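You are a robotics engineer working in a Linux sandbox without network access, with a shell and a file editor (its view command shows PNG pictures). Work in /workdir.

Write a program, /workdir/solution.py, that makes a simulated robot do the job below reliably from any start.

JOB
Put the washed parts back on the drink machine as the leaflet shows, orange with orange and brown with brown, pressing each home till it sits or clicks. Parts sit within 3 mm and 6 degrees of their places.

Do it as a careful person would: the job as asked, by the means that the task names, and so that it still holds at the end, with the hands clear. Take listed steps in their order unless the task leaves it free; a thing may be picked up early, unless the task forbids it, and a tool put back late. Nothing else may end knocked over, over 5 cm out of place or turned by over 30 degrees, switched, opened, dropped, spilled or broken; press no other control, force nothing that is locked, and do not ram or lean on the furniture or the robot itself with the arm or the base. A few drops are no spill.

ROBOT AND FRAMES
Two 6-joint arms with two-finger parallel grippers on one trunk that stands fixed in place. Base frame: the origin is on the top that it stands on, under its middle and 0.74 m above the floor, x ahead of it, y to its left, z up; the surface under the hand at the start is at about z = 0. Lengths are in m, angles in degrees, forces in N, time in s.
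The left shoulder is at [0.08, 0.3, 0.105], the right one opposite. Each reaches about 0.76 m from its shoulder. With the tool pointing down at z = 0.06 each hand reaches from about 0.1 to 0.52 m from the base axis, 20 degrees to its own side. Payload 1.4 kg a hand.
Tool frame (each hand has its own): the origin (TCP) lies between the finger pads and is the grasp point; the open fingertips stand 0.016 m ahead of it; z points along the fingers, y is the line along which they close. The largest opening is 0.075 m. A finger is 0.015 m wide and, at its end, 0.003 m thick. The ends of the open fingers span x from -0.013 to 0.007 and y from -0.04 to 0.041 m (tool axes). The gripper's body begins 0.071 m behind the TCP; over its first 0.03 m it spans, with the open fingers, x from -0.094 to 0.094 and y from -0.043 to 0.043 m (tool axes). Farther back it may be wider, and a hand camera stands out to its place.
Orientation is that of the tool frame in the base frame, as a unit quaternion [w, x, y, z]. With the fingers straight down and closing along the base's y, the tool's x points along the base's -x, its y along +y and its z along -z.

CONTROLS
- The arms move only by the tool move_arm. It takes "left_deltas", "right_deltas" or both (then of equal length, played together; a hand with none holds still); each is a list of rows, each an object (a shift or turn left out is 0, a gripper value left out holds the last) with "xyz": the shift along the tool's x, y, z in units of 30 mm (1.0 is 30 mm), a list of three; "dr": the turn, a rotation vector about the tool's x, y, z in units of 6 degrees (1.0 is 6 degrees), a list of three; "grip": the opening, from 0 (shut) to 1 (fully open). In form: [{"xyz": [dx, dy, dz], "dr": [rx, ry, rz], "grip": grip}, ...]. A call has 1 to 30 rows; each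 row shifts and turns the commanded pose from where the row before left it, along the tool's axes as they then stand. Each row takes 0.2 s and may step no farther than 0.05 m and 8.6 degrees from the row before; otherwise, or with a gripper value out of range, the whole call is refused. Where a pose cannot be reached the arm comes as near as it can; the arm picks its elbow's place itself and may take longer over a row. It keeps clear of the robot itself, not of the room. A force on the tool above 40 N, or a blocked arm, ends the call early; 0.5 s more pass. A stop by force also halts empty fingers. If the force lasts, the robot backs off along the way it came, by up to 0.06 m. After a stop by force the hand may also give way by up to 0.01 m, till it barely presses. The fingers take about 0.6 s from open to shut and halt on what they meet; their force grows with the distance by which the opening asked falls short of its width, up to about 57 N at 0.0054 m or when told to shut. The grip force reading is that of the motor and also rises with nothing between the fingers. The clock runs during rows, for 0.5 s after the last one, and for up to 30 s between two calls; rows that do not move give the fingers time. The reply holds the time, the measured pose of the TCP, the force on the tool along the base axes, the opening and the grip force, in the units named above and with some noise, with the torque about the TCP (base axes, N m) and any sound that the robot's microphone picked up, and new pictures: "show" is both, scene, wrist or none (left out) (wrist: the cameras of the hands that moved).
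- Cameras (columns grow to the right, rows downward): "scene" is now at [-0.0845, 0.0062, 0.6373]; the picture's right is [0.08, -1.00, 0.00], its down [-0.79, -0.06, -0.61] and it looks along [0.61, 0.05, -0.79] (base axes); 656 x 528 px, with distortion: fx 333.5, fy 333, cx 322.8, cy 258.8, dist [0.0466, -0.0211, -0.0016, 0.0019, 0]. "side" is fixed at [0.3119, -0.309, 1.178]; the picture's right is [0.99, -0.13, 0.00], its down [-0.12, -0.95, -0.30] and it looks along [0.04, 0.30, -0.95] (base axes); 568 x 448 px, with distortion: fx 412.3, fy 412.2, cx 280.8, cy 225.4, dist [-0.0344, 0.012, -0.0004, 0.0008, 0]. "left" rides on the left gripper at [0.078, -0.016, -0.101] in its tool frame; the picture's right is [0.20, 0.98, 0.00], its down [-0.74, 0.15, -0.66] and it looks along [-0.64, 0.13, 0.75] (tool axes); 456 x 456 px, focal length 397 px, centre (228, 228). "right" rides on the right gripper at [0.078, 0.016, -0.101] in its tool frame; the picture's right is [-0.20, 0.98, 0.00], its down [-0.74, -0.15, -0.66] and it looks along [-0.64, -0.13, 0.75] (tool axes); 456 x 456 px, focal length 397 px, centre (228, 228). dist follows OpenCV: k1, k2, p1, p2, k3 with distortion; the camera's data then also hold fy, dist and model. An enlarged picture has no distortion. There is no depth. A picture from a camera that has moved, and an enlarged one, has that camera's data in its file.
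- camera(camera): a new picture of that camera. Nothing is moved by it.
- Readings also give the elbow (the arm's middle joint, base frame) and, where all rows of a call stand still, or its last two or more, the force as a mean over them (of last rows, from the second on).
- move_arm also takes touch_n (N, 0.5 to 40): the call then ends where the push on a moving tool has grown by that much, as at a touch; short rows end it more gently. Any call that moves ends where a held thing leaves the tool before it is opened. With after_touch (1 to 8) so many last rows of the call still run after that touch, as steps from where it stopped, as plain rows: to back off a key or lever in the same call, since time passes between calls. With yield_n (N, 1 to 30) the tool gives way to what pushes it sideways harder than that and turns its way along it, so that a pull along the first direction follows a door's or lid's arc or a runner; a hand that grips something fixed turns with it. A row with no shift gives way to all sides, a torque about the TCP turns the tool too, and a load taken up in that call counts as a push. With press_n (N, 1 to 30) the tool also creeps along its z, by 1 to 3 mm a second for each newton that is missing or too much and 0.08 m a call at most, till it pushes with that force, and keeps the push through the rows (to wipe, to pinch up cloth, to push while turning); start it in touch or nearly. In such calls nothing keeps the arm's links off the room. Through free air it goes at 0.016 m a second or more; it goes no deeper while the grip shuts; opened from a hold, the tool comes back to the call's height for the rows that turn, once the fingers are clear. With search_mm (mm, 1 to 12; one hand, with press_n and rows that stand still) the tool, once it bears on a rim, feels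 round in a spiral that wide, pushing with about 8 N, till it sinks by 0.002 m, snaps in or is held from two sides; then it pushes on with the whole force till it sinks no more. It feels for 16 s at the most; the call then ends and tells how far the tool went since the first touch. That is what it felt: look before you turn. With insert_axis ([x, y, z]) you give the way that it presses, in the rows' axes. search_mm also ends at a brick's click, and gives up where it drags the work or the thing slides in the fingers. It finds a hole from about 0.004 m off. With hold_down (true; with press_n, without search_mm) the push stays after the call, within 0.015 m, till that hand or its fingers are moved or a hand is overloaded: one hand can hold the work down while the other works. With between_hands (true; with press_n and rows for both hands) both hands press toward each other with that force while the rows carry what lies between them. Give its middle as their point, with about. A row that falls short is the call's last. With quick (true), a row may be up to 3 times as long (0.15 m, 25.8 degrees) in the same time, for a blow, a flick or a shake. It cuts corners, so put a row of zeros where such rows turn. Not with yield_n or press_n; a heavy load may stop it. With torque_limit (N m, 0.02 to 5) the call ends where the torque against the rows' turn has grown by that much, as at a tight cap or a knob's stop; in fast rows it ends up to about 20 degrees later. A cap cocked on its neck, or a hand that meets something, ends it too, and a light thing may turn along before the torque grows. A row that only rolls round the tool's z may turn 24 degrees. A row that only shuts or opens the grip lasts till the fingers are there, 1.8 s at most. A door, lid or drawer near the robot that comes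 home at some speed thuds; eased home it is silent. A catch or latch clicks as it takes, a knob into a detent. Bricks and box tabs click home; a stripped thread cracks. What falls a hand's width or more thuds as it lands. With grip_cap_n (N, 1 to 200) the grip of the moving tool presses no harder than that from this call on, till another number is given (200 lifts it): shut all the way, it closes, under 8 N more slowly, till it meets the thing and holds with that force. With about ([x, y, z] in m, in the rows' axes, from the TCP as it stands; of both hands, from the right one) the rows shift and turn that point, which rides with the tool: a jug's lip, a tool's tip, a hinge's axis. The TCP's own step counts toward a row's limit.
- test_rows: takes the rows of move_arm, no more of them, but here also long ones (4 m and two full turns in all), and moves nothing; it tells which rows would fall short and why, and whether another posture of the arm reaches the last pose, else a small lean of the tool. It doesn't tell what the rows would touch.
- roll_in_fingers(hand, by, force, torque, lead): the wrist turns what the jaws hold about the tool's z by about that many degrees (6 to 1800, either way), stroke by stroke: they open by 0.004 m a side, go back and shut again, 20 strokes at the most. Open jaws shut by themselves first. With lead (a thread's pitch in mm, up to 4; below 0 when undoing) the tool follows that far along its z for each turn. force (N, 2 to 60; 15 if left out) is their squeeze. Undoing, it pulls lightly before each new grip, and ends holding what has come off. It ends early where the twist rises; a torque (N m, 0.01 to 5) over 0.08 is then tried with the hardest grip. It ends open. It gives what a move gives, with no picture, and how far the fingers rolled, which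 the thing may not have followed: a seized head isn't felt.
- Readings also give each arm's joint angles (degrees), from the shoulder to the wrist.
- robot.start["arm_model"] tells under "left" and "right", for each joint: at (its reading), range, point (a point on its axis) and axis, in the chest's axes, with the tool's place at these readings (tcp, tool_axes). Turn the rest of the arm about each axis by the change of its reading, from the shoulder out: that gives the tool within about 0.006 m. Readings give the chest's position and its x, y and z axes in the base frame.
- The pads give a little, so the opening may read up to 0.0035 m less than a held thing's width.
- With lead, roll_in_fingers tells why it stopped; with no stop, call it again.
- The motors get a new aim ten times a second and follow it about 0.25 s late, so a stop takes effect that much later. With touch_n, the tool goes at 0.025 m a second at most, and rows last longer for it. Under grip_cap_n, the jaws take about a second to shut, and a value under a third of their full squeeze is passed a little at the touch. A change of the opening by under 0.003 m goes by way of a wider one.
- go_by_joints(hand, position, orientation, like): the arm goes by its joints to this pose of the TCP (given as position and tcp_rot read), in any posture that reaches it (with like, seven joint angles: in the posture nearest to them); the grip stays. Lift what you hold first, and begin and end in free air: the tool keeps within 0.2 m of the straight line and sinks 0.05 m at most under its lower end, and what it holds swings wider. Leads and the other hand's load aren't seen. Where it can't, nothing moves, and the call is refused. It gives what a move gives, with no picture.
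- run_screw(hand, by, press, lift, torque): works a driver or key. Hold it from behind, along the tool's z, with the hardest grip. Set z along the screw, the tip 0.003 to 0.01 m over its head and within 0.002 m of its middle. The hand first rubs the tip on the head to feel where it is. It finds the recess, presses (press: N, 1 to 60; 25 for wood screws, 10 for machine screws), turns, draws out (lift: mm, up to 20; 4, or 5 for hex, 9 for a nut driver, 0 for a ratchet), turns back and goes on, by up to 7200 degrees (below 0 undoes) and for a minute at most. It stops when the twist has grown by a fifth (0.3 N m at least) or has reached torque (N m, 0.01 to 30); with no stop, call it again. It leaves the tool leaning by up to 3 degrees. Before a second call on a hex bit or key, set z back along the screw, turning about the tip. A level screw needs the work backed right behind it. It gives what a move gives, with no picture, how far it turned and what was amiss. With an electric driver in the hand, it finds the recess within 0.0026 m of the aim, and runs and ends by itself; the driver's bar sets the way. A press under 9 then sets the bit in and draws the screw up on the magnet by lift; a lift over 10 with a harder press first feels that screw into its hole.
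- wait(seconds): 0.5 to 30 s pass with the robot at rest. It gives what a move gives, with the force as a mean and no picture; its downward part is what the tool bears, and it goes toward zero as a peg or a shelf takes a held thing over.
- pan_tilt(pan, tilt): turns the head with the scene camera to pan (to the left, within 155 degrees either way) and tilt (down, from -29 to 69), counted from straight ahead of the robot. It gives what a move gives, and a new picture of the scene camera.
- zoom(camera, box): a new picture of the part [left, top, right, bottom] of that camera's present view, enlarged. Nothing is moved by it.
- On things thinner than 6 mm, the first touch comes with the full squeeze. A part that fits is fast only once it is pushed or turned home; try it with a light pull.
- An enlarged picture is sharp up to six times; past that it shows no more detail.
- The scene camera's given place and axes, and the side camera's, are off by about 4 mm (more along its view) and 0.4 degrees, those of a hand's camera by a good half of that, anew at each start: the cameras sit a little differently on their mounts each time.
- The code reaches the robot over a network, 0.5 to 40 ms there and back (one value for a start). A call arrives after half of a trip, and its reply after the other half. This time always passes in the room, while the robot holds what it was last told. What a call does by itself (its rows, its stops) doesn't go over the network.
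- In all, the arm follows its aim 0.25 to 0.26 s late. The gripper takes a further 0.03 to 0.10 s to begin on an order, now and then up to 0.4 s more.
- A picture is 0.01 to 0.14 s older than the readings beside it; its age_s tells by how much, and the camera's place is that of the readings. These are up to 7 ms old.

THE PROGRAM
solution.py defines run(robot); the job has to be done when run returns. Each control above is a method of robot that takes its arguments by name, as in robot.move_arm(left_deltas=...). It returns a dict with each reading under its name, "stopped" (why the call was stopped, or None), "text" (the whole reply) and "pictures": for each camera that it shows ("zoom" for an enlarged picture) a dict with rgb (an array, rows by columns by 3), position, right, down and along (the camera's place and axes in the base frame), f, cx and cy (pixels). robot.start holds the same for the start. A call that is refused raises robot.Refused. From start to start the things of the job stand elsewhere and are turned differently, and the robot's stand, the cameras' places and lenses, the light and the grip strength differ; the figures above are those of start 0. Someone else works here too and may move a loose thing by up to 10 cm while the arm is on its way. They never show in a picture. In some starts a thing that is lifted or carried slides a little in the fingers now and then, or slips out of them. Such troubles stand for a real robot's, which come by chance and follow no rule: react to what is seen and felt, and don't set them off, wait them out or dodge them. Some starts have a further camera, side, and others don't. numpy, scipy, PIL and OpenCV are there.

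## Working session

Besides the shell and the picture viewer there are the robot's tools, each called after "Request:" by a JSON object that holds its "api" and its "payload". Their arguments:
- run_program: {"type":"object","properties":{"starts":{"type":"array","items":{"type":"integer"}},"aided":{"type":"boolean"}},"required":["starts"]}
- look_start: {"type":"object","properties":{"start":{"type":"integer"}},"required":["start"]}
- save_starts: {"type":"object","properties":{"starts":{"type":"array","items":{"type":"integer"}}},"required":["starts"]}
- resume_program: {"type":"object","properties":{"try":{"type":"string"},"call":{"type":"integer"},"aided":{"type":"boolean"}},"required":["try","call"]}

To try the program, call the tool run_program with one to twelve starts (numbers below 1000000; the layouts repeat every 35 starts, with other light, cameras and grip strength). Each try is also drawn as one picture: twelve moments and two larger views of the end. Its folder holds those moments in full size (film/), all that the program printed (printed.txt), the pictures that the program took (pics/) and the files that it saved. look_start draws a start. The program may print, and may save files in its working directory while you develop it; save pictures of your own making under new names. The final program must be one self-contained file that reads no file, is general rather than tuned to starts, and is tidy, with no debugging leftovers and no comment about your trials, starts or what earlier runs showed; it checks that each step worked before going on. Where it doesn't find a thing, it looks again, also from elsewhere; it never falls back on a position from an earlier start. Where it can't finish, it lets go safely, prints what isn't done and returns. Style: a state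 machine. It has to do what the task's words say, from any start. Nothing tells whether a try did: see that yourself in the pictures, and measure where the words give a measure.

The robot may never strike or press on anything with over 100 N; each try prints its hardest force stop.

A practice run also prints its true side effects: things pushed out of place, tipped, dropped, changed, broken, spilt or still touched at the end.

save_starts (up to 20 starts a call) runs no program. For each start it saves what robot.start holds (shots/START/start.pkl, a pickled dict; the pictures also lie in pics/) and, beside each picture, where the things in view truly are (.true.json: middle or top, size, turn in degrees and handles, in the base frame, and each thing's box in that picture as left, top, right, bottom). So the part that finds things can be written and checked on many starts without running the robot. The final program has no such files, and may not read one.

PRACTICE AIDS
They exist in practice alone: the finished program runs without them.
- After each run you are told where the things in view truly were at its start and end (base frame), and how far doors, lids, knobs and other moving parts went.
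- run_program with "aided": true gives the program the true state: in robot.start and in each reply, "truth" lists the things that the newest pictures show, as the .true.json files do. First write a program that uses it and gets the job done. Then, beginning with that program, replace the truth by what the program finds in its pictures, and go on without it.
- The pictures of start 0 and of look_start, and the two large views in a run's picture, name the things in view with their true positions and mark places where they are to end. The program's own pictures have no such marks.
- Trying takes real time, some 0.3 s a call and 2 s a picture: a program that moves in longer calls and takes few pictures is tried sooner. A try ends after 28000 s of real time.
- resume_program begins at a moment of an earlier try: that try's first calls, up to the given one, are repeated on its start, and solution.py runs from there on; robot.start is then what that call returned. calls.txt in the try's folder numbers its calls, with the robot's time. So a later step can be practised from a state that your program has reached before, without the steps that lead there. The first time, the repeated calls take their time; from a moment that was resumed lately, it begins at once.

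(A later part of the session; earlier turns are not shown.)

```bash
cd /workdir && cat src/80_bench.py src/85_grasps.py dev/hook.py build.py lg
```

```text
# --------------------------------------------------------------------------
# The bench: all that is known of where things are, and how it is found out
# --------------------------------------------------------------------------

def lying(xy, yaw):
    return spread(xy, xy, 0.05, 0.02, 0.02, yaw)


class Bench:
    def __init__(self, robot):
        self.robot = robot
        self.arms = {side: Arm(robot, side) for side in SIDES}
        self.machine = Body("machine", machine_shape(), shift(300))
        self.table = Body("table", table_shape(), None, self.machine)
        self.fixtures = [self.table, Body("others", keep_out_shape(), None, self.machine), Body("trunk", trunk_shape())]
        self.mats = {side: Body("mat", mat_shape(side)) for side in SIDES}
        self.parts = [Part(kind, side, self.mats[side]) for kind in KINDS for side in kind.sides]
        self.head, self.overview = Frame(), None

    @property
    def things(self):
        return [self.machine, *self.mats.values(), *self.parts]

    @property
    def scene(self):
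        return [self.table, *self.things, *(body for arm in self.arms.values() for body in arm.bodies)]

    def standing(self, *but):
        """All but the arms and what they hold."""
        return [body for body in self.fixtures + self.things
                if body not in but and not any(body.rides_on(arm.hand) for arm in self.arms.values())]

    def obstacles(self, arm, *but):
        return self.standing(*but) + self.arms[-arm.side].bodies

    def zoom(self, point, factor):
        return enlarged(self.robot, "scene", self.overview, point, factor)

    def survey(self):
        """Find the machine and the two mats with the head's camera."""
        picture = self.robot.pan_tilt(pan=0, tilt=52)["pictures"]["scene"]
        self.head.local = camera_pose(picture)
        self.overview = View(picture, self.head)
        scene = [self.table]
        for frame in (self.machine, *self.mats.values()):
            if frame is not self.machine:
                frame.local = self.machine.local @ shift(110, 275 * (1 if frame is self.mats[LEFT] else -1))
            bodies = [body for body in self.things if body.rides_on(frame)]
            scene += bodies
            grid = lattice((130, 5), (160 if frame is self.machine else 80, 5), yaw=(12, 3))
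            moves = sweep(edge_sets([self.overview], bodies, scene, 8), frame, grid, 1.3)
            settle_on([self.overview], bodies, scene, {frame: (frame.local, lying(200, 20))}, frame, moves[:4])
        views = [self.zoom(frame.middle, 3) for frame in (self.machine, *self.mats.values())]
        priors = {frame: (frame.local, lying(10, 3)) for frame in (self.machine, *self.mats.values())}
        priors[self.head] = (self.head.local, spread(4, 4, 6, 0.4, 0.4, 0.4))
        for reaches in ((12, 8, 5), (5, 4, 3)):
            sets = edge_sets(views, self.things, self.scene, 10)
            refine(sets, priors, reaches)
        self.seen = sets

    def onlookers(self, watcher, subject):
        """Enlarged pictures of a part from the head and from the other hand, and the doubt about their places."""
        span = np.linalg.norm(subject.shape.high - subject.shape.low) + 80 * MM
        views = [enlarged(self.robot, camera, whole, subject.middle,
                          np.linalg.norm(subject.middle - whole.world[:3, 3]) * whole.size[1] / whole.focal[1] / span)
                 for camera, whole in ((watcher.name, watcher.view), ("scene", self.overview))]
        priors = {watcher.hand: (watcher.hand.local, watcher.doubt() + spread(0.5, 0.5, 0.5, 0.1, 0.1, 0.1)),
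                  self.head: (self.head.local, spread(0.5, 0.5, 0.5, 0.05, 0.05, 0.05))}
        marks = [body for body in self.standing(subject) if body.rides_on(self.machine)]
        sets = edge_sets(views, marks, self.scene, 8)
        grid = watcher.eye.local @ lattice(roll=(2, 0.1), pitch=(2, 0.1)) @ inverse(watcher.eye.local)
        watcher.hand.local = watcher.hand.local @ sweep(sets, watcher.hand, grid, 2.5)[0]
        refine(sets, priors, (9, 6, 4))
        return views, priors

    def look(self, arm, subject=None, watcher=None):
        """Find the hand among the things that its camera shows, and with it the part that it is busy with."""
        view, hand = arm.picture(), arm.hand
        held = subject is not None and subject.parent is hand
        doubt = 4 * arm.doubt() + spread(1, 1, 1, 0.3, 0.3, 0.3)
        views, priors = [view], {hand: (hand.local, doubt)}
        marks = [body for body in self.things if not body.rides_on(hand)]
        sigma = np.sqrt(np.diag(seen_from(arm.eye.local, doubt)))
        swing = min(1.5 * (sigma[3:5].max() + sigma[:2].max() / 0.2) / DEG, 13)
        grid = lattice(roll=(swing, 0.5), pitch=(swing, 0.5), yaw=(min(1.5 * sigma[5] / DEG, 6), 1.5))
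        moves = sweep(edge_sets([view], marks, self.scene, 10), hand, arm.eye.local @ grid @ inverse(arm.eye.local), 2.5)
        moves = list(moves[:6 if swing > 6 else 2])
        if held:
            slack = spread(2, 0.7, 2, 1, 2, 1) if watcher else spread(0.3, 0.7, 0.3, 1, 1, 1)
            priors[subject] = (subject.taken, seen_from(inverse(PAD) @ subject.local, slack))
        if watcher:
            others, cameras = self.onlookers(watcher, subject)
            views += others
            if held:
                grid = lattice((10, 1), (10, 1), (10, 1))
                moves += list(sweep(edge_sets(others, [subject], self.scene, 10), hand, grid, 2)[:2])
        settle_on(views, self.things if watcher else marks, self.scene, priors, hand, moves, 10 if watcher else 7)
        if watcher:
            priors.update(cameras)
        priors.update({mat: (mat.local, lying(0.5, 0.2)) for mat in self.mats.values()})
        if subject is not None and not held:
            priors[subject] = (subject.local, subject.doubt)
        left = self.fit(views, priors)
        if held and self.sight(subject) < 0.55 and self.find_in_hand(views, subject):
            priors[subject] = (subject.taken, priors[subject][1])
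            left = self.fit(views, priors)
        if held and watcher:
            subject.taken = subject.local
        elif subject is not None and not held:
            subject.doubt = left[subject] + lying(0.2, 0.3)
        score = agreement([edges for edges in self.seen if edges.body in marks])
        if score > 0.4:
            arm.learn(left[hand])
        else:
            arm.reckon()
        return score

    def fit(self, views, priors):
        self.seen = edge_sets(views, self.things, self.scene, 4.5 + len(views) / 2)
        return refine(self.seen, priors, (7, 5, 3, 3))

    def find_in_hand(self, views, part):
        """Whether a held part is found to have slid between the fingers."""
        before, score, pad = part.local, self.sight(part), inverse(part.local) @ PAD
        grid = pad @ lattice((12, 1.5), None, (12, 1.5), pitch=(21, 1.5)) @ inverse(pad)
        moves = sweep(edge_sets(views, [part], self.scene, 10), part, grid, 2.5)
        priors = {part: (part.local, seen_from(inverse(pad), spread(8, 0.7, 8, 2, 12, 2)))}
        slid = settle_on(views, [part], self.scene, priors, part, moves[:3]) > score + 0.12
        part.local = part.taken = part.local if slid else before
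        return slid

    def search(self, part):
        """Put a part that has been moved where the head's camera shows it best; tells how well that agrees."""
        views = [self.zoom(part.middle, 3)]
        grid = lattice((114, 3), (114, 3), yaw=None if part.kind.turns == ROUND else (24, 6))
        moves = sweep(edge_sets(views, [part], [self.table, part], 7), part, grid, 2.5)
        priors = {part: (part.local, spread(200, 200, 2, 0.1, 0.1, 30))}
        score = settle_on(views, [part], self.scene, priors, part, [np.eye(4), *moves[:8]], 5)
        self.seen = edge_sets(views, [part], self.scene)
        part.doubt = spread(4, 4, 2, 0.1, 0.1, 4)
        return score

    def missing(self, parts):
        """Those of some parts that the last look should have shown and did not."""
        return [part for part in parts
                if sum(len(edges) for edges in self.seen if edges.body is part) > 30 and self.sight(part) < 0.25]

    def sight(self, part):
        """How well the last look agreed with where a part is thought to be."""
        return agreement([edges for edges in self.seen if edges.body is part])

    def find_fingers(self, arm):
        """Find how the hand's camera sits on its mount, from the fingers in its picture."""
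        view = arm.picture()
        priors = {arm.eye: (arm.eye.local, spread(2, 2, 2, 0.3, 0.3, 0.3))}
        for reaches in ((9, 6, 4), (4, 3)):
            self.seen = edge_sets([view], arm.fingers, arm.fingers)
            refine(self.seen, priors, reaches)
        return agreement(self.seen)


# --------------------------------------------------------------------------
# Choosing a hand and a grip for a part, and a spot where it can change grips
# --------------------------------------------------------------------------

@dataclass
class Grasp:
    strain: float
    arm: Arm
    grip: np.ndarray            # the hand's pose in the part's frame
    lean: np.ndarray            # how the part leans once it is gripped
    spot: np.ndarray = None     # where it is set down first, if it cannot go straight home


class Planner:
    def __init__(self, bench, part):
        self.bench, self.part, self.kind = bench, part, part.kind
        self.rooms = {side: Room(arm, bench.standing(part), part.kind.opening) for side, arm in bench.arms.items()}
        self.grips = part.kind.alike[:, None] @ part.kind.grips
        pads = (part.kind.grips @ PAD)[:, :2, 3]
        self.lever = np.linalg.norm(pads - part.shape.middle[:2], axis=1) * part.kind.weight * 15

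    def lifting(self, side, places, grips):
        """The strain of gripping the part at places and lifting it."""
        hands = places @ grips
        return self.rooms[side].strain(hands) + self.rooms[side].strain(shift(z=15) @ hands)

    def placing(self, side, grips):
        """The strain of putting the part in."""
        home = self.bench.machine.world @ self.part.home
        return sum(self.rooms[side].strain(home @ station @ grips) for station in (self.kind.before(10), self.kind.rest))

    def grasp(self):
        """The easiest way to take the part home, straight if that is possible."""
        picks, puts, straight = [], [], []
        for side, arm in self.bench.arms.items():
            leans = self.part.world @ self.kind.leans[:, None, None]
            pick = self.lifting(side, leans, self.grips) + (np.arange(len(leans)) > 0)[:, None, None] + self.lever
            put = self.placing(side, self.grips).min(0) + (side != self.part.side)
            for i in range(len(put)):
                lean, alike = np.unravel_index(pick[..., i].argmin(), pick.shape[:2])
                picks.append(Grasp(pick[lean, alike, i], arm, self.grips[alike, i], self.kind.leans[lean]))
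                puts.append(Grasp(put[i] + self.lever[i], arm, self.kind.grips[i], np.eye(4)))
                straight.append(replace(picks[-1], strain=picks[-1].strain + put[i]))
        best = easiest(straight, 1)
        if not best or best[0].strain > 8:
            best = easiest(best + self.by_way_of_table(easiest(picks, 8), easiest(filter(self.above_table, puts), 6)), 1)
        if not best:
            raise Trouble("no grip reaches it")
        return best[0]

    def above_table(self, grasp):
        spheres = place_beads(grasp.grip, self.rooms[grasp.arm.side].bulk)
        return (spheres[:, 2] - spheres[:, 3]).min() > self.part.shape.low[2] + 3 * MM

    def spots(self):
        """Free places on the table before the machine and the mats."""
        foot = -self.part.shape.low[2] / MM
        places = np.array([shift(x, y, foot) @ spin(z=yaw)
                           for x, y, yaw in product(range(40, 241, 20), range(-360, 361, 30), range(-180, 180, 15))])
        beside = [body for body in self.bench.standing(self.part) if body is not self.bench.table]
        gaps = clearance(place_beads(places, outline_beads(self.part.shape, 24)), beside) / MM
        return places[gaps > 12], 20 / (gaps[gaps > 12] - 5)

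    def by_way_of_table(self, picks, puts):
        """Grasps that bring the part to a spot from which one of the other grips takes it home."""
        if not picks or not puts:
            return []
        spots, tight = self.spots()
        leeways = [np.array([self.rooms[g.arm.side].leeway(g.arm.chain.joints(spots @ g.grip)) for g in grasps])
                   for grasps in (picks, puts)]
        likely = np.argsort(tight + 12 / np.maximum(np.minimum(leeways[0].max(0), leeways[1].max(0)), 0.1))[:300]
        spots, tight = spots[likely], tight[likely]
        first, second = (np.array([g.strain + self.lifting(g.arm.side, spots, g.grip) for g in grasps])
                         for grasps in (picks, puts))
        total = first[:, None] + second + tight + 2
        for i, j, k in zip(*np.unravel_index(np.argsort(total.ravel())[:200], total.shape)):
            if self.kind.stands or self.apart(picks[i], puts[j], spots[k]):
                return [replace(picks[i], strain=total[i, j, k], spot=spots[k])]
        return []

    def apart(self, giver, taker, spot):
        """Whether two hands can hold the part at the same time."""
        ghost = giver.arm.ghost(giver.arm.chain.joints(spot @ giver.grip))
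        hands = np.array([spot @ taker.grip, shift(z=35) @ spot @ taker.grip])
        return giver.arm is not taker.arm and (
            Room(taker.arm, ghost, self.kind.opening).gaps(taker.arm.chain.joints(hands)) > 15 * MM).all()


def easiest(grasps, count):
    return sorted((grasp for grasp in grasps if np.isfinite(grasp.strain)), key=lambda grasp: grasp.strain)[:count]


# ===================== development harness (not part of the final file) =====================
import pickle, time as _time, traceback, base64, zlib, os
np.set_printoptions(precision=2, suppress=True, linewidth=200)
U6 = np.array([1e3] * 3 + [1 / DEG] * 3)
_LOG = open('log.txt', 'w'); _CALLS = []; _N = [0]; _SNAPS = {}; _T0 = _time.time(); _PICS = [True]; TAG = ['']
def say(*a):
    print('[%d %.0fs]' % (_N[0], _time.time() - _T0), *a, file=_LOG, flush=True)
def six(T): return difference(np.eye(4), T) * U6
class Proxy:
    def __init__(s, robot): s._r = robot; s.start = robot.start; s.Refused = robot.Refused; _CALLS.append(('start', {}, s._strip(robot.start))); s._truth(robot.start); 'SNAP' in globals() and s._fake()
    def _fake(s): s.start = {**s.start, 'pictures': {h: dict(right=[1, 0, 0], down=[0, 1, 0], along=[0, 0, 1], position=[0, 0, 0]) for h in ('left', 'right')}}
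    def _strip(s, r): return {**r, 'pictures': {c: {k: v for k, v in p.items() if k != 'rgb'} for c, p in r.get('pictures', {}).items()}}
    def _truth(s, r): s.last_truth = r.get('truth') or getattr(s, 'last_truth', None)
    def __getattr__(s, name):
        def f(**kw):
            r = getattr(s._r, name)(**kw); _N[0] += 1; _CALLS.append((name, kw, s._strip(r))); s._truth(r); _CALLS[-1][2]['n'] = _N[0]
            for c, pic in r.get('pictures', {}).items(): cv2.imwrite('p%03d%s.png' % (_N[0], c), np.asarray(pic['rgb'])[..., ::-1])
            h = 'left' if 'left_deltas' in kw else 'right' if 'right_deltas' in kw else kw.get('hand')
            if h:
                known = ('time', 'left_', 'right_', 'chest', 'head', 'left joints', 'right joints')
                extra = [l for l in r['text'].split('\n') if l and not l.startswith(known)]
                say('   .', h[0], len(kw.get(h + '_deltas', [])), {k: v for k, v in kw.items() if 'deltas' not in k} or '', 't', r['time'], 'F', r[h + '_force'], 'w %.1f/%.0f' % (r[h + '_width'] * 1e3, r[h + '_finger_force']), *extra)
            return r
        return f
def overlay(view, sets, k=1):
    im = np.clip(255 * (view.rgb / 255) ** 0.75, 0, 255).astype(np.uint8)
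    if k != 1: im = cv2.resize(im, None, fx=k, fy=k, interpolation=cv2.INTER_CUBIC)
    im = np.ascontiguousarray(im)
    for e in sets:
        if e.view is view:
            for (u, v), s in zip((view.pixels(e.local()) + .5) * k - .5, e.agreement()):
                cv2.circle(im, (int(u * 8), int(v * 8)), 7, (0, 255, 0) if s > .4 else (255, 0, 255), -1, cv2.LINE_AA, 3)
    return im
def draw(sets, tag=''):
    views = list({id(e.view): e.view for e in sets}.values())
    ims = []
    for v in views:
        im = overlay(v, sets, 640 / v.size[1]); ims.append(im[::-1, ::-1] if v.size[0] == v.size[1] else im)
    if ims: cv2.imwrite('v%03d%s.jpg' % (_N[0], tag), np.hstack(ims)[..., ::-1], [cv2.IMWRITE_JPEG_QUALITY, 88])
def per_body(sets):
    d = {}
    for e in sets: d.setdefault(getattr(e.body, 'title', e.body.name).replace('left ', 'L').replace('right ', 'R'), []).append(e.agreement())
    return ' '.join('%s:%.2f/%d' % (k, np.concatenate(v).mean(), sum(map(len, v))) for k, v in d.items())
def frames_of(b): return [b.machine, b.head, *b.mats.values(), *b.parts, *(f for a in b.arms.values() for f in (a.hand, a.eye))]
def plain(o): return {k: v for k, v in vars(o).items() if isinstance(v, (np.ndarray, int, float, str, bool, type(None))) and k not in ('parent', 'held')}
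def vplain(v): return None if v is None else plain(v) | {'rgb': None}
def vmake(d, parent):
    if d is None: return None
    v = View.__new__(View); vars(v).update(d); v.parent = parent; return v
JOB = [None]
def snapshot(b, key=None, **more):
    F = frames_of(b); j = JOB[0]
    job = j and dict(v=plain(j), todo=[b.parts.index(p) for p in j.todo], arm=j.arm and j.arm.side, grasp=j.grasp and replace(j.grasp, arm=j.grasp.arm.side).__dict__)
    _SNAPS[key or _N[0]] = pickle.dumps(dict(frames=[(plain(f), F.index(f.parent) if f.parent in F else None) for f in F], bench=plain(b), ov=vplain(b.overview), job=job,
        arms={s: (plain(a), plain(a.offsets) | {'inverse': None}, F.index(a.held) if a.held else None, vplain(a.view)) for s, a in b.arms.items()}, more=more))
def restore(b, blob, note=True, j=None):
    d = pickle.loads(blob); F = frames_of(b)
    for f, (v, p) in zip(F, d['frames']): vars(f).update({k: x for k, x in v.items() if k != 'home' or 'NEWHOME' not in globals()}); f.parent = None if p is None else F[p]
    vars(b).update(d['bench']); b.overview = vmake(d['ov'], b.head)
    for s, (v, o, h, w) in d['arms'].items(): a = b.arms[s]; vars(a).update(v); vars(a.offsets).update(o); a.view = vmake(w, a.eye); a.hand.shape = hand_shape(a.eye.local); len(a.offsets.places) and a.offsets.solve(); a.held = None if h is None else F[h]; a.note(b.robot.start) if note else (a.reckon(), [setattr(f, 'local', shift(y=k * a.width / 2)) for k, f in zip(SIDES, a.fingers)])
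    if j:
        s = d['job']; vars(j).update(s['v']); j.todo = [b.parts[i] for i in s['todo']]; j.arm = s['arm'] and b.arms[s['arm']]; j.grasp = s['grasp'] and Grasp(**{**s['grasp'], 'arm': b.arms[s['grasp']['arm']]})
    return d['more']
def where(b, p): return (difference(b.machine.world @ p.home, p.world) * U6).round(1)
_look = Bench.look
def look(b, arm, subject=None, watcher=None, *a, **k):
    h0 = arm.hand.world; s0 = None if subject is None else subject.local; t = _time.time(); n0 = _N[0] + 1; snapshot(b, ('pre', n0), side=arm.side, subject=subject and b.parts.index(subject), helped=bool(watcher)); r = _look(b, arm, subject, watcher, *a, **k)
    snapshot(b, ('look', n0), side=arm.side, subject=subject and b.parts.index(subject), eyes=[v.world for v in {id(e.view): e.view for e in b.seen}.values()], tag=TAG[0])
    w = where(b, subject) if subject else None
    say('  look', arm.name[0] + ('+' if watcher else ''), r if not isinstance(r, float) else round(r, 2), 'hand', (difference(h0, arm.hand.world) * U6).round(1),
        *(('subj %.2f' % b.sight(subject), (difference(s0, subject.local) * U6).round(1)) if subject else ()), *(('AT', w) if subject and abs(w[:3]).max() < 160 else ()), '%.1fs' % (_time.time() - t), '\n        ', 'delta', ((arm.q - arm.read) / DEG).round(2), per_body(b.seen))
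    if _PICS[0]: draw(b.seen)
    return r
Bench.look = look
_search = Bench.search
def search(b, part, *a, **k):
    t = _time.time(); s0 = part.world; r = _search(b, part, *a, **k); say('  search', part.title, '%.2f' % r, (difference(s0, part.world) * U6).round(1), '%.1fs' % (_time.time() - t)); _PICS[0] and draw(b.seen); return r
Bench.search = search
_route = Room.route
def route(s, *a, **k):
    t = _time.time(); r = _route(s, *a, **k)
    if _time.time() - t > 1.5: say('  route', len(r), '%.1fs' % (_time.time() - t))
    return r
Room.route = route
_after = Job.after
def after(j, t): say('TROUBLE', repr(t), [f.name for f in traceback.extract_tb(t.__traceback__) if f.name != 'g'][1:]); return None if globals().get('STRICT') else _after(j, t)
Job.after = after
_fih = Bench.find_in_hand
def fih(b, views, part): s0 = part.local; k = b.sight(part); r = _fih(b, views, part); say('  in hand', '%.2f' % k, r, (difference(s0, part.local) * U6).round(1)); return r
Bench.find_in_hand = fih
def wrap_states():
    import functools
    def wrap(name, f):
        @functools.wraps(f)
        def g(j, *a):
            JOB[0] = j; TAG[0] = name; snapshot(j.bench, _N[0] or 'zero', state=name) if _N[0] not in _SNAPS else 0
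            say('==', name, j.part.title if j.todo else '', *a, *(('grasp', j.grasp.arm.name, '%.1f' % j.grasp.strain, six(j.grasp.grip).round(), j.grasp.spot is not None and six(j.grasp.spot).round()) if name == 'pick' else ()))
            if name == 'plan': dump()
            return f(j, *a)
        return g
    for name in STATES:
        if hasattr(Job, name): setattr(Job, name, wrap(name, getattr(Job, name)))
STATES = 'survey plan pick set_down carry align enter press release shove check finish search recover give_up inspect regrip'.split()
def dump(): pickle.dump(dict(calls=_CALLS, snaps=_SNAPS), open('calls.pkl', 'wb'))
def run(robot):
    try:
        wrap_states(); j = JOB[0] = Job(Proxy(robot)); state = None
        if 'SNAP' in globals(): more = restore(j.bench, SNAP, j=j); state = getattr(j, globals().get('STATE') or more['state'])
        if 'ONLY' in globals(): j.todo = [p for p in j.todo if p.name in ONLY or p.title in ONLY]
        if 'test' in globals(): test(j)
        else: j.run(state)
    except Exception: say(traceback.format_exc()); print(traceback.format_exc()[-300:])
    finally: dump(); say('END')
"""build.py [final] [test.py] [RUN_DIR:CALL]  -> solution.py"""
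import sys, glob, pickle, base64, zlib
args = sys.argv[1:]
text = ''.join(open(f).read() for f in sorted(glob.glob('/workdir/src/*.py')))
if 'final' not in args:
    text += open('/workdir/dev/hook.py').read()
    for a in args:
        if ':' in a:
            d, n = a.split(':'); snaps = pickle.load(open(glob.glob('/workdir/runs/%s*/calls.pkl' % d)[0], 'rb'))['snaps']
            text += '\nSNAP = zlib.decompress(base64.b64decode(%r)); _N[0] = %d\n' % (base64.b64encode(zlib.compress(snaps[int(n)])), int(n))
        elif '=' in a: text += '\n' + a + '\n'
        else: text += '\n' + open(a).read()
open('/workdir/solution.py', 'w').write(text)
compile(text, 'solution.py', 'exec'); print(text.count('\n'), 'lines')
#!/bin/bash
# lg RUN [all]: compact log
f=$(ls -d /workdir/runs/$1*|head -1)/log.txt
if [ -n "$2" ]; then pat='^         '; else pat='^         |  \. [lr] [0-9]+ +t .*/[0-9]+ *$'; fi
grep -vE "$pat" $f | sed -e 's/delta \[[^]]*\]//' -e 's/  */ /g' -e 's/\[ /[/g' -e 's/ [0-9.]*s *$//' -e 's/\.\([] ]\)/\1/g' -e 's/-0\([] ]\)/0\1/g' | cut -c1-${W:-200}
```

```bash
cd /workdir && ./lg 022_start5 | sed -n '1,200p' | cut -c1-170 | sed -n '28,110p'; ls runs/022_start5 | tr '\n' ' ' | cut -c1-1500
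```

```text
[53 231s] == shove pan
[57 244s] look l+ 0.7 hand [4.5 -3.4 -3.8 -0.4 0.4 0.4] subj 0.64 [-0.2 0 -0.4 0.4 0.6 0.3] AT [-37.9 -0.7 0.9 -0.5 -0.4 0 ]
[66 274s] look l+ 0.74 hand [-1.6 1.8 0.7 -0.3 -0.5 0.2] subj 0.75 [-0.3 0.1 0.4 0 -0.2 -0.1] AT [-0.3 0.1 0.4 0 -0.2 -0.1]
[66 274s] == check pan
[66 274s] == plan grille
[66 277s] == pick grille grasp right 9.2 [-25 0 24 0 165 0] [80 120 0 0 0 90]
[68 294s] look r 0.61 hand [-0.6 -0.4 1 -0.3 -0.1 0.2] subj 0.52 [1.1 -0.2 0 0 0 -0.5]
[71 302s] look r 0.54 hand [-0.3 2.2 -1.1 -0.2 0 -0.2] subj 0.31 [0 -0.7 0 -0.1 0 0.5]
[73 309s] in hand 0.33 True [3.3 0.7 -7.3 0.4 2.8 0.9]
[73 309s] look r 0.74 hand [0.3 1.3 -0.8 0 0 -0.2] subj 0.46 [3 0.9 -7.1 0.2 2.1 0.6]
[73 309s] == set_down grille
[74 332s] route 5
[77 360s] in hand 0.48 False [0 0 0 0 0 0]
[77 360s] look r 0.61 hand [6 -2.2 3.9 0.2 1.3 -0.2] subj 0.48 [0.3 0 0.1 -0.2 0.6 -0.7]
[80 371s] look r 0.64 hand [0.6 -1.1 -0.3 0.1 0 0.1] subj 0.56 [0.9 0.1 -0.3 0.1 -1.3 -0.2]
[82 376s] == plan grille
[82 376s] == pick grille grasp right 3.9 [-40 0 23 0 135 0] False
[84 383s] look r 0.48 hand [3.5 3.4 -0.9 -0.1 0.9 -0.6] subj 0.44 [-2.6 1.3 0 0 0 0.1]
[87 391s] look r 0.6 hand [2.5 -1.4 -0.7 0.2 0.1 0 ] subj 0.61 [0 -1.3 -0.1 -0.1 0 0.2]
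[89 397s] in hand 0.53 False [0 0 0 0 0 0]
[89 397s] look r 0.61 hand [0.6 -1.7 1.1 0.2 0 0 ] subj 0.53 [0 -0.3 0 0 0.1 0.2]
[89 397s] == carry grille
[91 411s] look l 0.62 hand [0.1 -0.5 -4.9 -0.2 -0.3 0.3]
[91 414s] route 4
[95 441s] look r+ 0.71 hand [2.6 1 4.2 -0.2 0.5 -0.6] subj 0.56 [-3.1 0 0.6 0.4 0.3 0.5] AT [-1.9 2.3 22.7 0.1 -8.3 1.7]
[95 441s] == align grille
[102 473s] look r+ 0.74 hand [0.1 0.1 0.8 0.3 -0.5 0.2] subj 0.56 [-1.4 0.2 0.1 0.1 0.5 0.2] AT [0.6 -1.9 16.1 -0.1 -10 -0.2]
[107 494s] look r+ 0.73 hand [0.1 0.1 0.3 0.1 -0.2 0.1] subj 0.56 [-0.5 0 -0.2 -0.1 0.3 -0.2] AT [2.6 -0.3 16.2 -0.4 -9.9 -0.3]
[107 494s] == enter grille
[111 518s] in hand 0.55 False [0 0 0 0 0 0]
[111 518s] look r+ 0.73 hand [-0.7 0.6 -0.1 -0.1 -0.1 0.1] subj 0.55 [-0.6 -0.6 -0.4 0.3 0.3 -0.9] AT [3.2 5.4 11.4 2.3 -10.4 -1.2]
[111 518s] == align grille
[118 550s] look r+ 0.72 hand [0.7 0.2 -0.4 -0.1 -0.1 0 ] subj 0.56 [0.8 0.3 0.3 0 -0.1 0.9] AT [0.4 -0.1 18.1 0.2 -10.1 1 ]
[125 580s] look r+ 0.73 hand [-0.5 -0.4 0.8 0.2 0 0.1] subj 0.56 [-0.9 0.1 -0.2 -0.2 0.3 -0.5] AT [2.9 -1 15.9 -0.3 -9.6 -0.8]
[132 609s] look r+ 0.71 hand [0.5 0.5 -0.6 -0.1 0 -0.1] subj 0.56 [1.1 0.2 0.2 -0.1 -0.4 0.5] AT [1.1 3.5 21.2 0.4 -10.5 0.8]
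[132 609s] == enter grille
[136 637s] in hand 0.55 False [0 0 0 0 0 0]
[136 637s] look r+ 0.74 hand [0.5 0.3 -2.6 -0.4 0.4 0 ] subj 0.54 [2.1 -0.3 -0.5 -0.3 0 -0.7] AT [3 -1.1 10.4 0.6 -9.8 -1 ]
[136 637s] == press grille
[141 661s] in hand 0.55 False [0 0 0 0 0 0]
[141 661s] look r+ 0.73 hand [0.3 -0.2 0.2 0 0.1 -0.2] subj 0.55 [0.1 -0.2 -0.3 -0.1 -0.4 -0.2] AT [2.6 -2.1 8.8 0 -10.3 -0.6]
[141 662s] == release grille
[146 682s] look r+ 0.59 hand [-0.4 -0.1 0.7 0.3 0.1 -0.1] subj 0.41 [0.9 0.4 0.1 -0.1 0.2 0.2] AT [0.9 0.4 0.1 -0.1 0.2 0.2]
[146 682s] == check grille
[146 682s] == plan panel
[146 682s] == pick panel grasp left 3.6 [-82 0 55 0 130 0] False
[146 686s] route 7
[150 712s] look l 0.7 hand [9.7 -1.3 2.4 -0.2 0.1 0.3] subj 0.53 [0.1 0.3 0 0 0 0.3]
[153 720s] look l 0.67 hand [-1.3 0.8 2.2 -0.1 -0.1 -0.1] subj 0.59 [0.2 1.1 0 -0.8 0 0.5]
[155 726s] look l 0.75 hand [-0.1 0.8 0.6 -0.2 -0.1 -0.1] subj 0.78 [-0.3 -0.6 -0.3 -0.6 0.3 -0.1]
[155 726s] == carry panel
[159 755s] look r 0.65 hand [1.2 1.9 -0.6 -0.1 0.1 -0.2]
[163 765s] look l+ 0.74 hand [0.6 -1.5 0.5 0.4 0.2 -0.3] subj 0.83 [0.2 0.5 1.1 1.5 -0.3 -0.2] AT [-0.6 -1.7 49.8 0.8 0.2 -0.4]
[163 765s] == align panel
[170 786s] look l+ 0.73 hand [-0.4 -1 0.7 0.2 0 0.2] subj 0.83 [-0.2 0 -0.1 0 0 0 ] AT [0.6 -1.4 38.6 0 0.1 -0.3]
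[176 806s] look l+ 0.73 hand [0 0.6 -0.4 -0.1 0 -0.1] subj 0.82 [0 0 -0.1 0 0 0 ] AT [-0.7 0.6 39.2 0 0.1 0.2]
[181 821s] look l+ 0.74 hand [0.1 -0.2 0 0 0 0 ] subj 0.82 [0 0 0 0.1 0 0 ] AT [-0.3 0 38.7 -0.1 0.1 0 ]
[181 821s] == enter panel
[185 841s] look l+ 0.74 hand [-0.2 0.2 0.4 0 0 -0.2] subj 0.82 [-0.6 -0.2 0 0.1 0 -0.1] AT [-0.4 1 28.6 0.3 0.2 0 ]
[185 841s] == press panel
[190 857s] look l+ 0.72 hand [0.2 -0.7 -2 -0.3 0.1 -0.2] subj 0.77 [1.8 1.3 -0.1 0.9 -0.1 0 ] AT [0.2 0.9 1.3 0.9 0.2 0.2]
[195 872s] look l+ 0.73 hand [-0.4 -1 0.5 0.3 0 0 ] subj 0.82 [0.1 0.1 -0.1 0.1 0 0 ] AT [-0.1 1.1 1.4 1.1 0 0 ]
[195 872s] == release panel
[200 881s] look l+ 0.75 hand [-0.1 0.1 -0.4 -0.1 0 0 ] subj 0.84 [-0.6 0.9 1 1.6 0 0 ] AT [-0.6 0.9 1 1.6 0 0 ]
[200 881s] == check panel
[200 881s] == plan 
[200 881s] == finish 
[202 893s] END
calls.pkl calls.txt film film.png log.txt p005scene.png p006zoom.png p007zoom.png p008zoom.png p009left.png p011left.png p013left.png p014right.png p016right.png p018right.png p020left.png p023left.png p025left.png p027right.png p030left.png p031zoom.png p032zoom.png p037left.png p038zoom.png p039zoom.png p041left.png p042zoom.png p043zoom.png p046left.png p047zoom.png p048zoom.png p051left.png p052zoom.png p053zoom.png p055left.png p056zoom.png p057zoom.png p064left.png p065zoom.png p066zoom.png p068right.png p071right.png p073right.png p077right.png p080right.png p084right.png p087right.png p089right.png p091left.png p093right.png p094zoom.png p095zoom.png p100right.png p101zoom.png p102zoom.png p105right.png p106zoom.png p107zoom.png p109right.png p110zoom.png p111zoom.png p116right.png p117zoom.png p118zoom.png p123right.png p124zoom.png p125zoom.png p130right.png p131zoom.png p132zoom.png p134right.png p135zoom.png p136zoom.png p139right.png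 p140zoom.png p141zoom.png p144right.png p145zoom.png p146zoom.png p150left.png p153left.png p155left.png p159right.png p161left.png p162zoom.png p163zoom.png p168left.png p169zoom.png p170zoom.png p174left.png p175zoom.png p176zoom.png p179left.png p180zoom.png p181zoom.png p183left.png p184zoom.png p185zoom.png p188left.png p189zoom.png p190zoom.png p193left.png p194zoom.png p195zoom.png p198left.png p199zoom.png p200zoom.png pics printed.txt solution.py v011.jpg v013.jpg v016.jpg v018.jpg v020.jpg v023.jpg v025.jpg v027.jpg v032.jp
```

View /workdir/runs/022_start5/v146.jpg

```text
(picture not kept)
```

```bash
cd /workdir && ./lg 022_start0 all | sed -n '22,100p' | cut -c1-170; ls /tmp/a.jpg
```

```text
[25 96s] in hand 0.48 True [-0.2 -0.5 -4.8 -3.2 -0.5 0.3]
[25 97s] look l 0.52 hand [-1.9 -1.2 0.1 0.2 0.1 0.5] subj 0.70 [-0.8 -0.4 -5 -3.3 -0.3 0.4]
[25 97s] == carry pan
[26 108s]  r 20 t 50.7 F [1.3, -0.6, 1.2] w 0.0/44
[27 111s] look r 0.58 hand [9.4 2 1.2 -0.2 0.4 0.2]
[27 113s] route 7
[28 134s]  l 30 t 60.7 F [1.3, -6.2, 1.0] w 2.4/57
[29 138s]  l 6 t 62.5 F [0.1, 0.8, -0.9] w 2.4/57
[32 145s] in hand 0.37 False [0 0 0 0 0 0]
[32 145s] look l+ 0.55 hand [6.1 -0.6 2.7 0.1 0.5 -1.5] subj 0.37 [-0.2 0.5 0.6 0.3 0.1 0.1] AT [-124.8 7.8 -1.5 1 0.9 1.5]
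[32 145s] == align pan
[33 155s]  l 8 t 68.6 F [0.3, 0.2, -0.8] w 2.4/57
[34 161s]  l 8 t 70.8 F [-1.1, 3.2, -1.8] w 2.4/57
[35 166s]  l 8 t 72.9 F [0.1, 1.2, -1.2] w 2.4/56
[36 170s]  l 8 t 75.1 F [-1.4, 1.1, -0.9] w 2.4/57
[39 176s] in hand 0.47 False [0 0 0 0 0 0]
[39 176s] look l+ 0.55 hand [5.3 0 0.5 -0.5 0.3 0.2] subj 0.45 [-0.2 0 -0.6 -0.4 0.1 0.3] AT [-110.7 4.3 1.4 0 -0.4 0.3]
[40 185s]  l 8 t 79.9 F [0.0, 2.0, -1.7] w 2.4/57
[43 190s] in hand 0.49 False [0 0 0 0 0 0]
[43 190s] look l+ 0.56 hand [-0.1 0 -0.3 0.2 -0.3 0.2] subj 0.46 [-0.2 -0.2 0.6 0.5 0.1 0.2] AT [-110.8 -0.6 2.8 0.1 0.2 0 ]
[43 190s] == enter pan
[44 207s]  l 27 t 88.2 F [-1.5, 4.9, -0.8] w 2.3/57
[47 213s] in hand 0.55 False [0 0 0 0 0 0]
[47 213s] look l+ 0.56 hand [5.3 -0.7 -3.6 -0.1 0.5 -0.2] subj 0.42 [-0.6 2 0.9 -0.1 0.2 0 ] AT [-109.2 13.9 6.1 1.3 2.1 1.1]
[47 213s] == align pan
[48 222s]  l 8 t 93.3 F [0.2, 0.4, -1.8] w 2.1/57
[49 226s]  l 8 t 95.5 F [0.4, 1.2, -0.1] w 2.1/57
[50 230s]  l 8 t 97.6 F [-0.4, 1.4, -0.7] w 2.1/57
[51 234s]  l 8 t 99.8 F [-0.6, 2.3, -3.0] w 2.1/57
[54 240s] in hand 0.52 False [0 0 0 0 0 0]
[54 240s] look l+ 0.59 hand [2.2 0.3 -0.6 -0.1 0.2 0.9] subj 0.44 [0.4 0.1 0.8 0.3 0.1 -1 ] AT [-108.3 2.7 2.9 0.7 -0.2 -2 ]
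[55 248s]  l 8 t 104.6 F [-2.0, 3.9, -1.9] w 2.1/57
[58 254s] in hand 0.54 False [0 0 0 0 0 0]
[58 254s] look l+ 0.61 hand [1.6 0.6 -0.8 -0.1 0.1 0.1] subj 0.48 [0 0 -0.5 -0.4 0.1 0 ] AT [-109.3 1.3 3 -0.5 -0.1 0.1]
[59 262s]  l 8 t 109.5 F [0.2, 2.4, -1.0] w 2.1/57
[62 269s] in hand 0.54 False [0 0 0 0 0 0]
[62 269s] look l+ 0.6 hand [0.9 -0.6 -0.2 0 0.1 0.3] subj 0.48 [0.2 -0.3 -0.4 -0.1 -0.1 -0.1] AT [-110.2 0.6 3.2 0.1 -0.1 -0.4]
[62 269s] == enter pan
[63 287s]  l 27 t 119.0 F [0.8, 1.5, -1.1] w 2.1/56
[66 294s] look l+ 0.6 hand [0 0.8 -0.1 0 0 0 ] subj 0.52 [0 -0.4 -0.3 0 -0.1 0.2] AT [-100 -2.8 4 -0.3 0.2 -0.1]
[66 294s] == press pan
[67 304s]  l 24 t 124.5 F [-3.7, 6.3, -3.5] w 2.1/57 left hand out of reach, approached as far as the arm can: row 12 (row 12: the arm would meet the other arm; short by 
[67 304s] TROUBLE Trouble('the pose is out of reach') ['press', 'push', 'send', 'call']
[67 304s] END
/tmp/a.jpg
```

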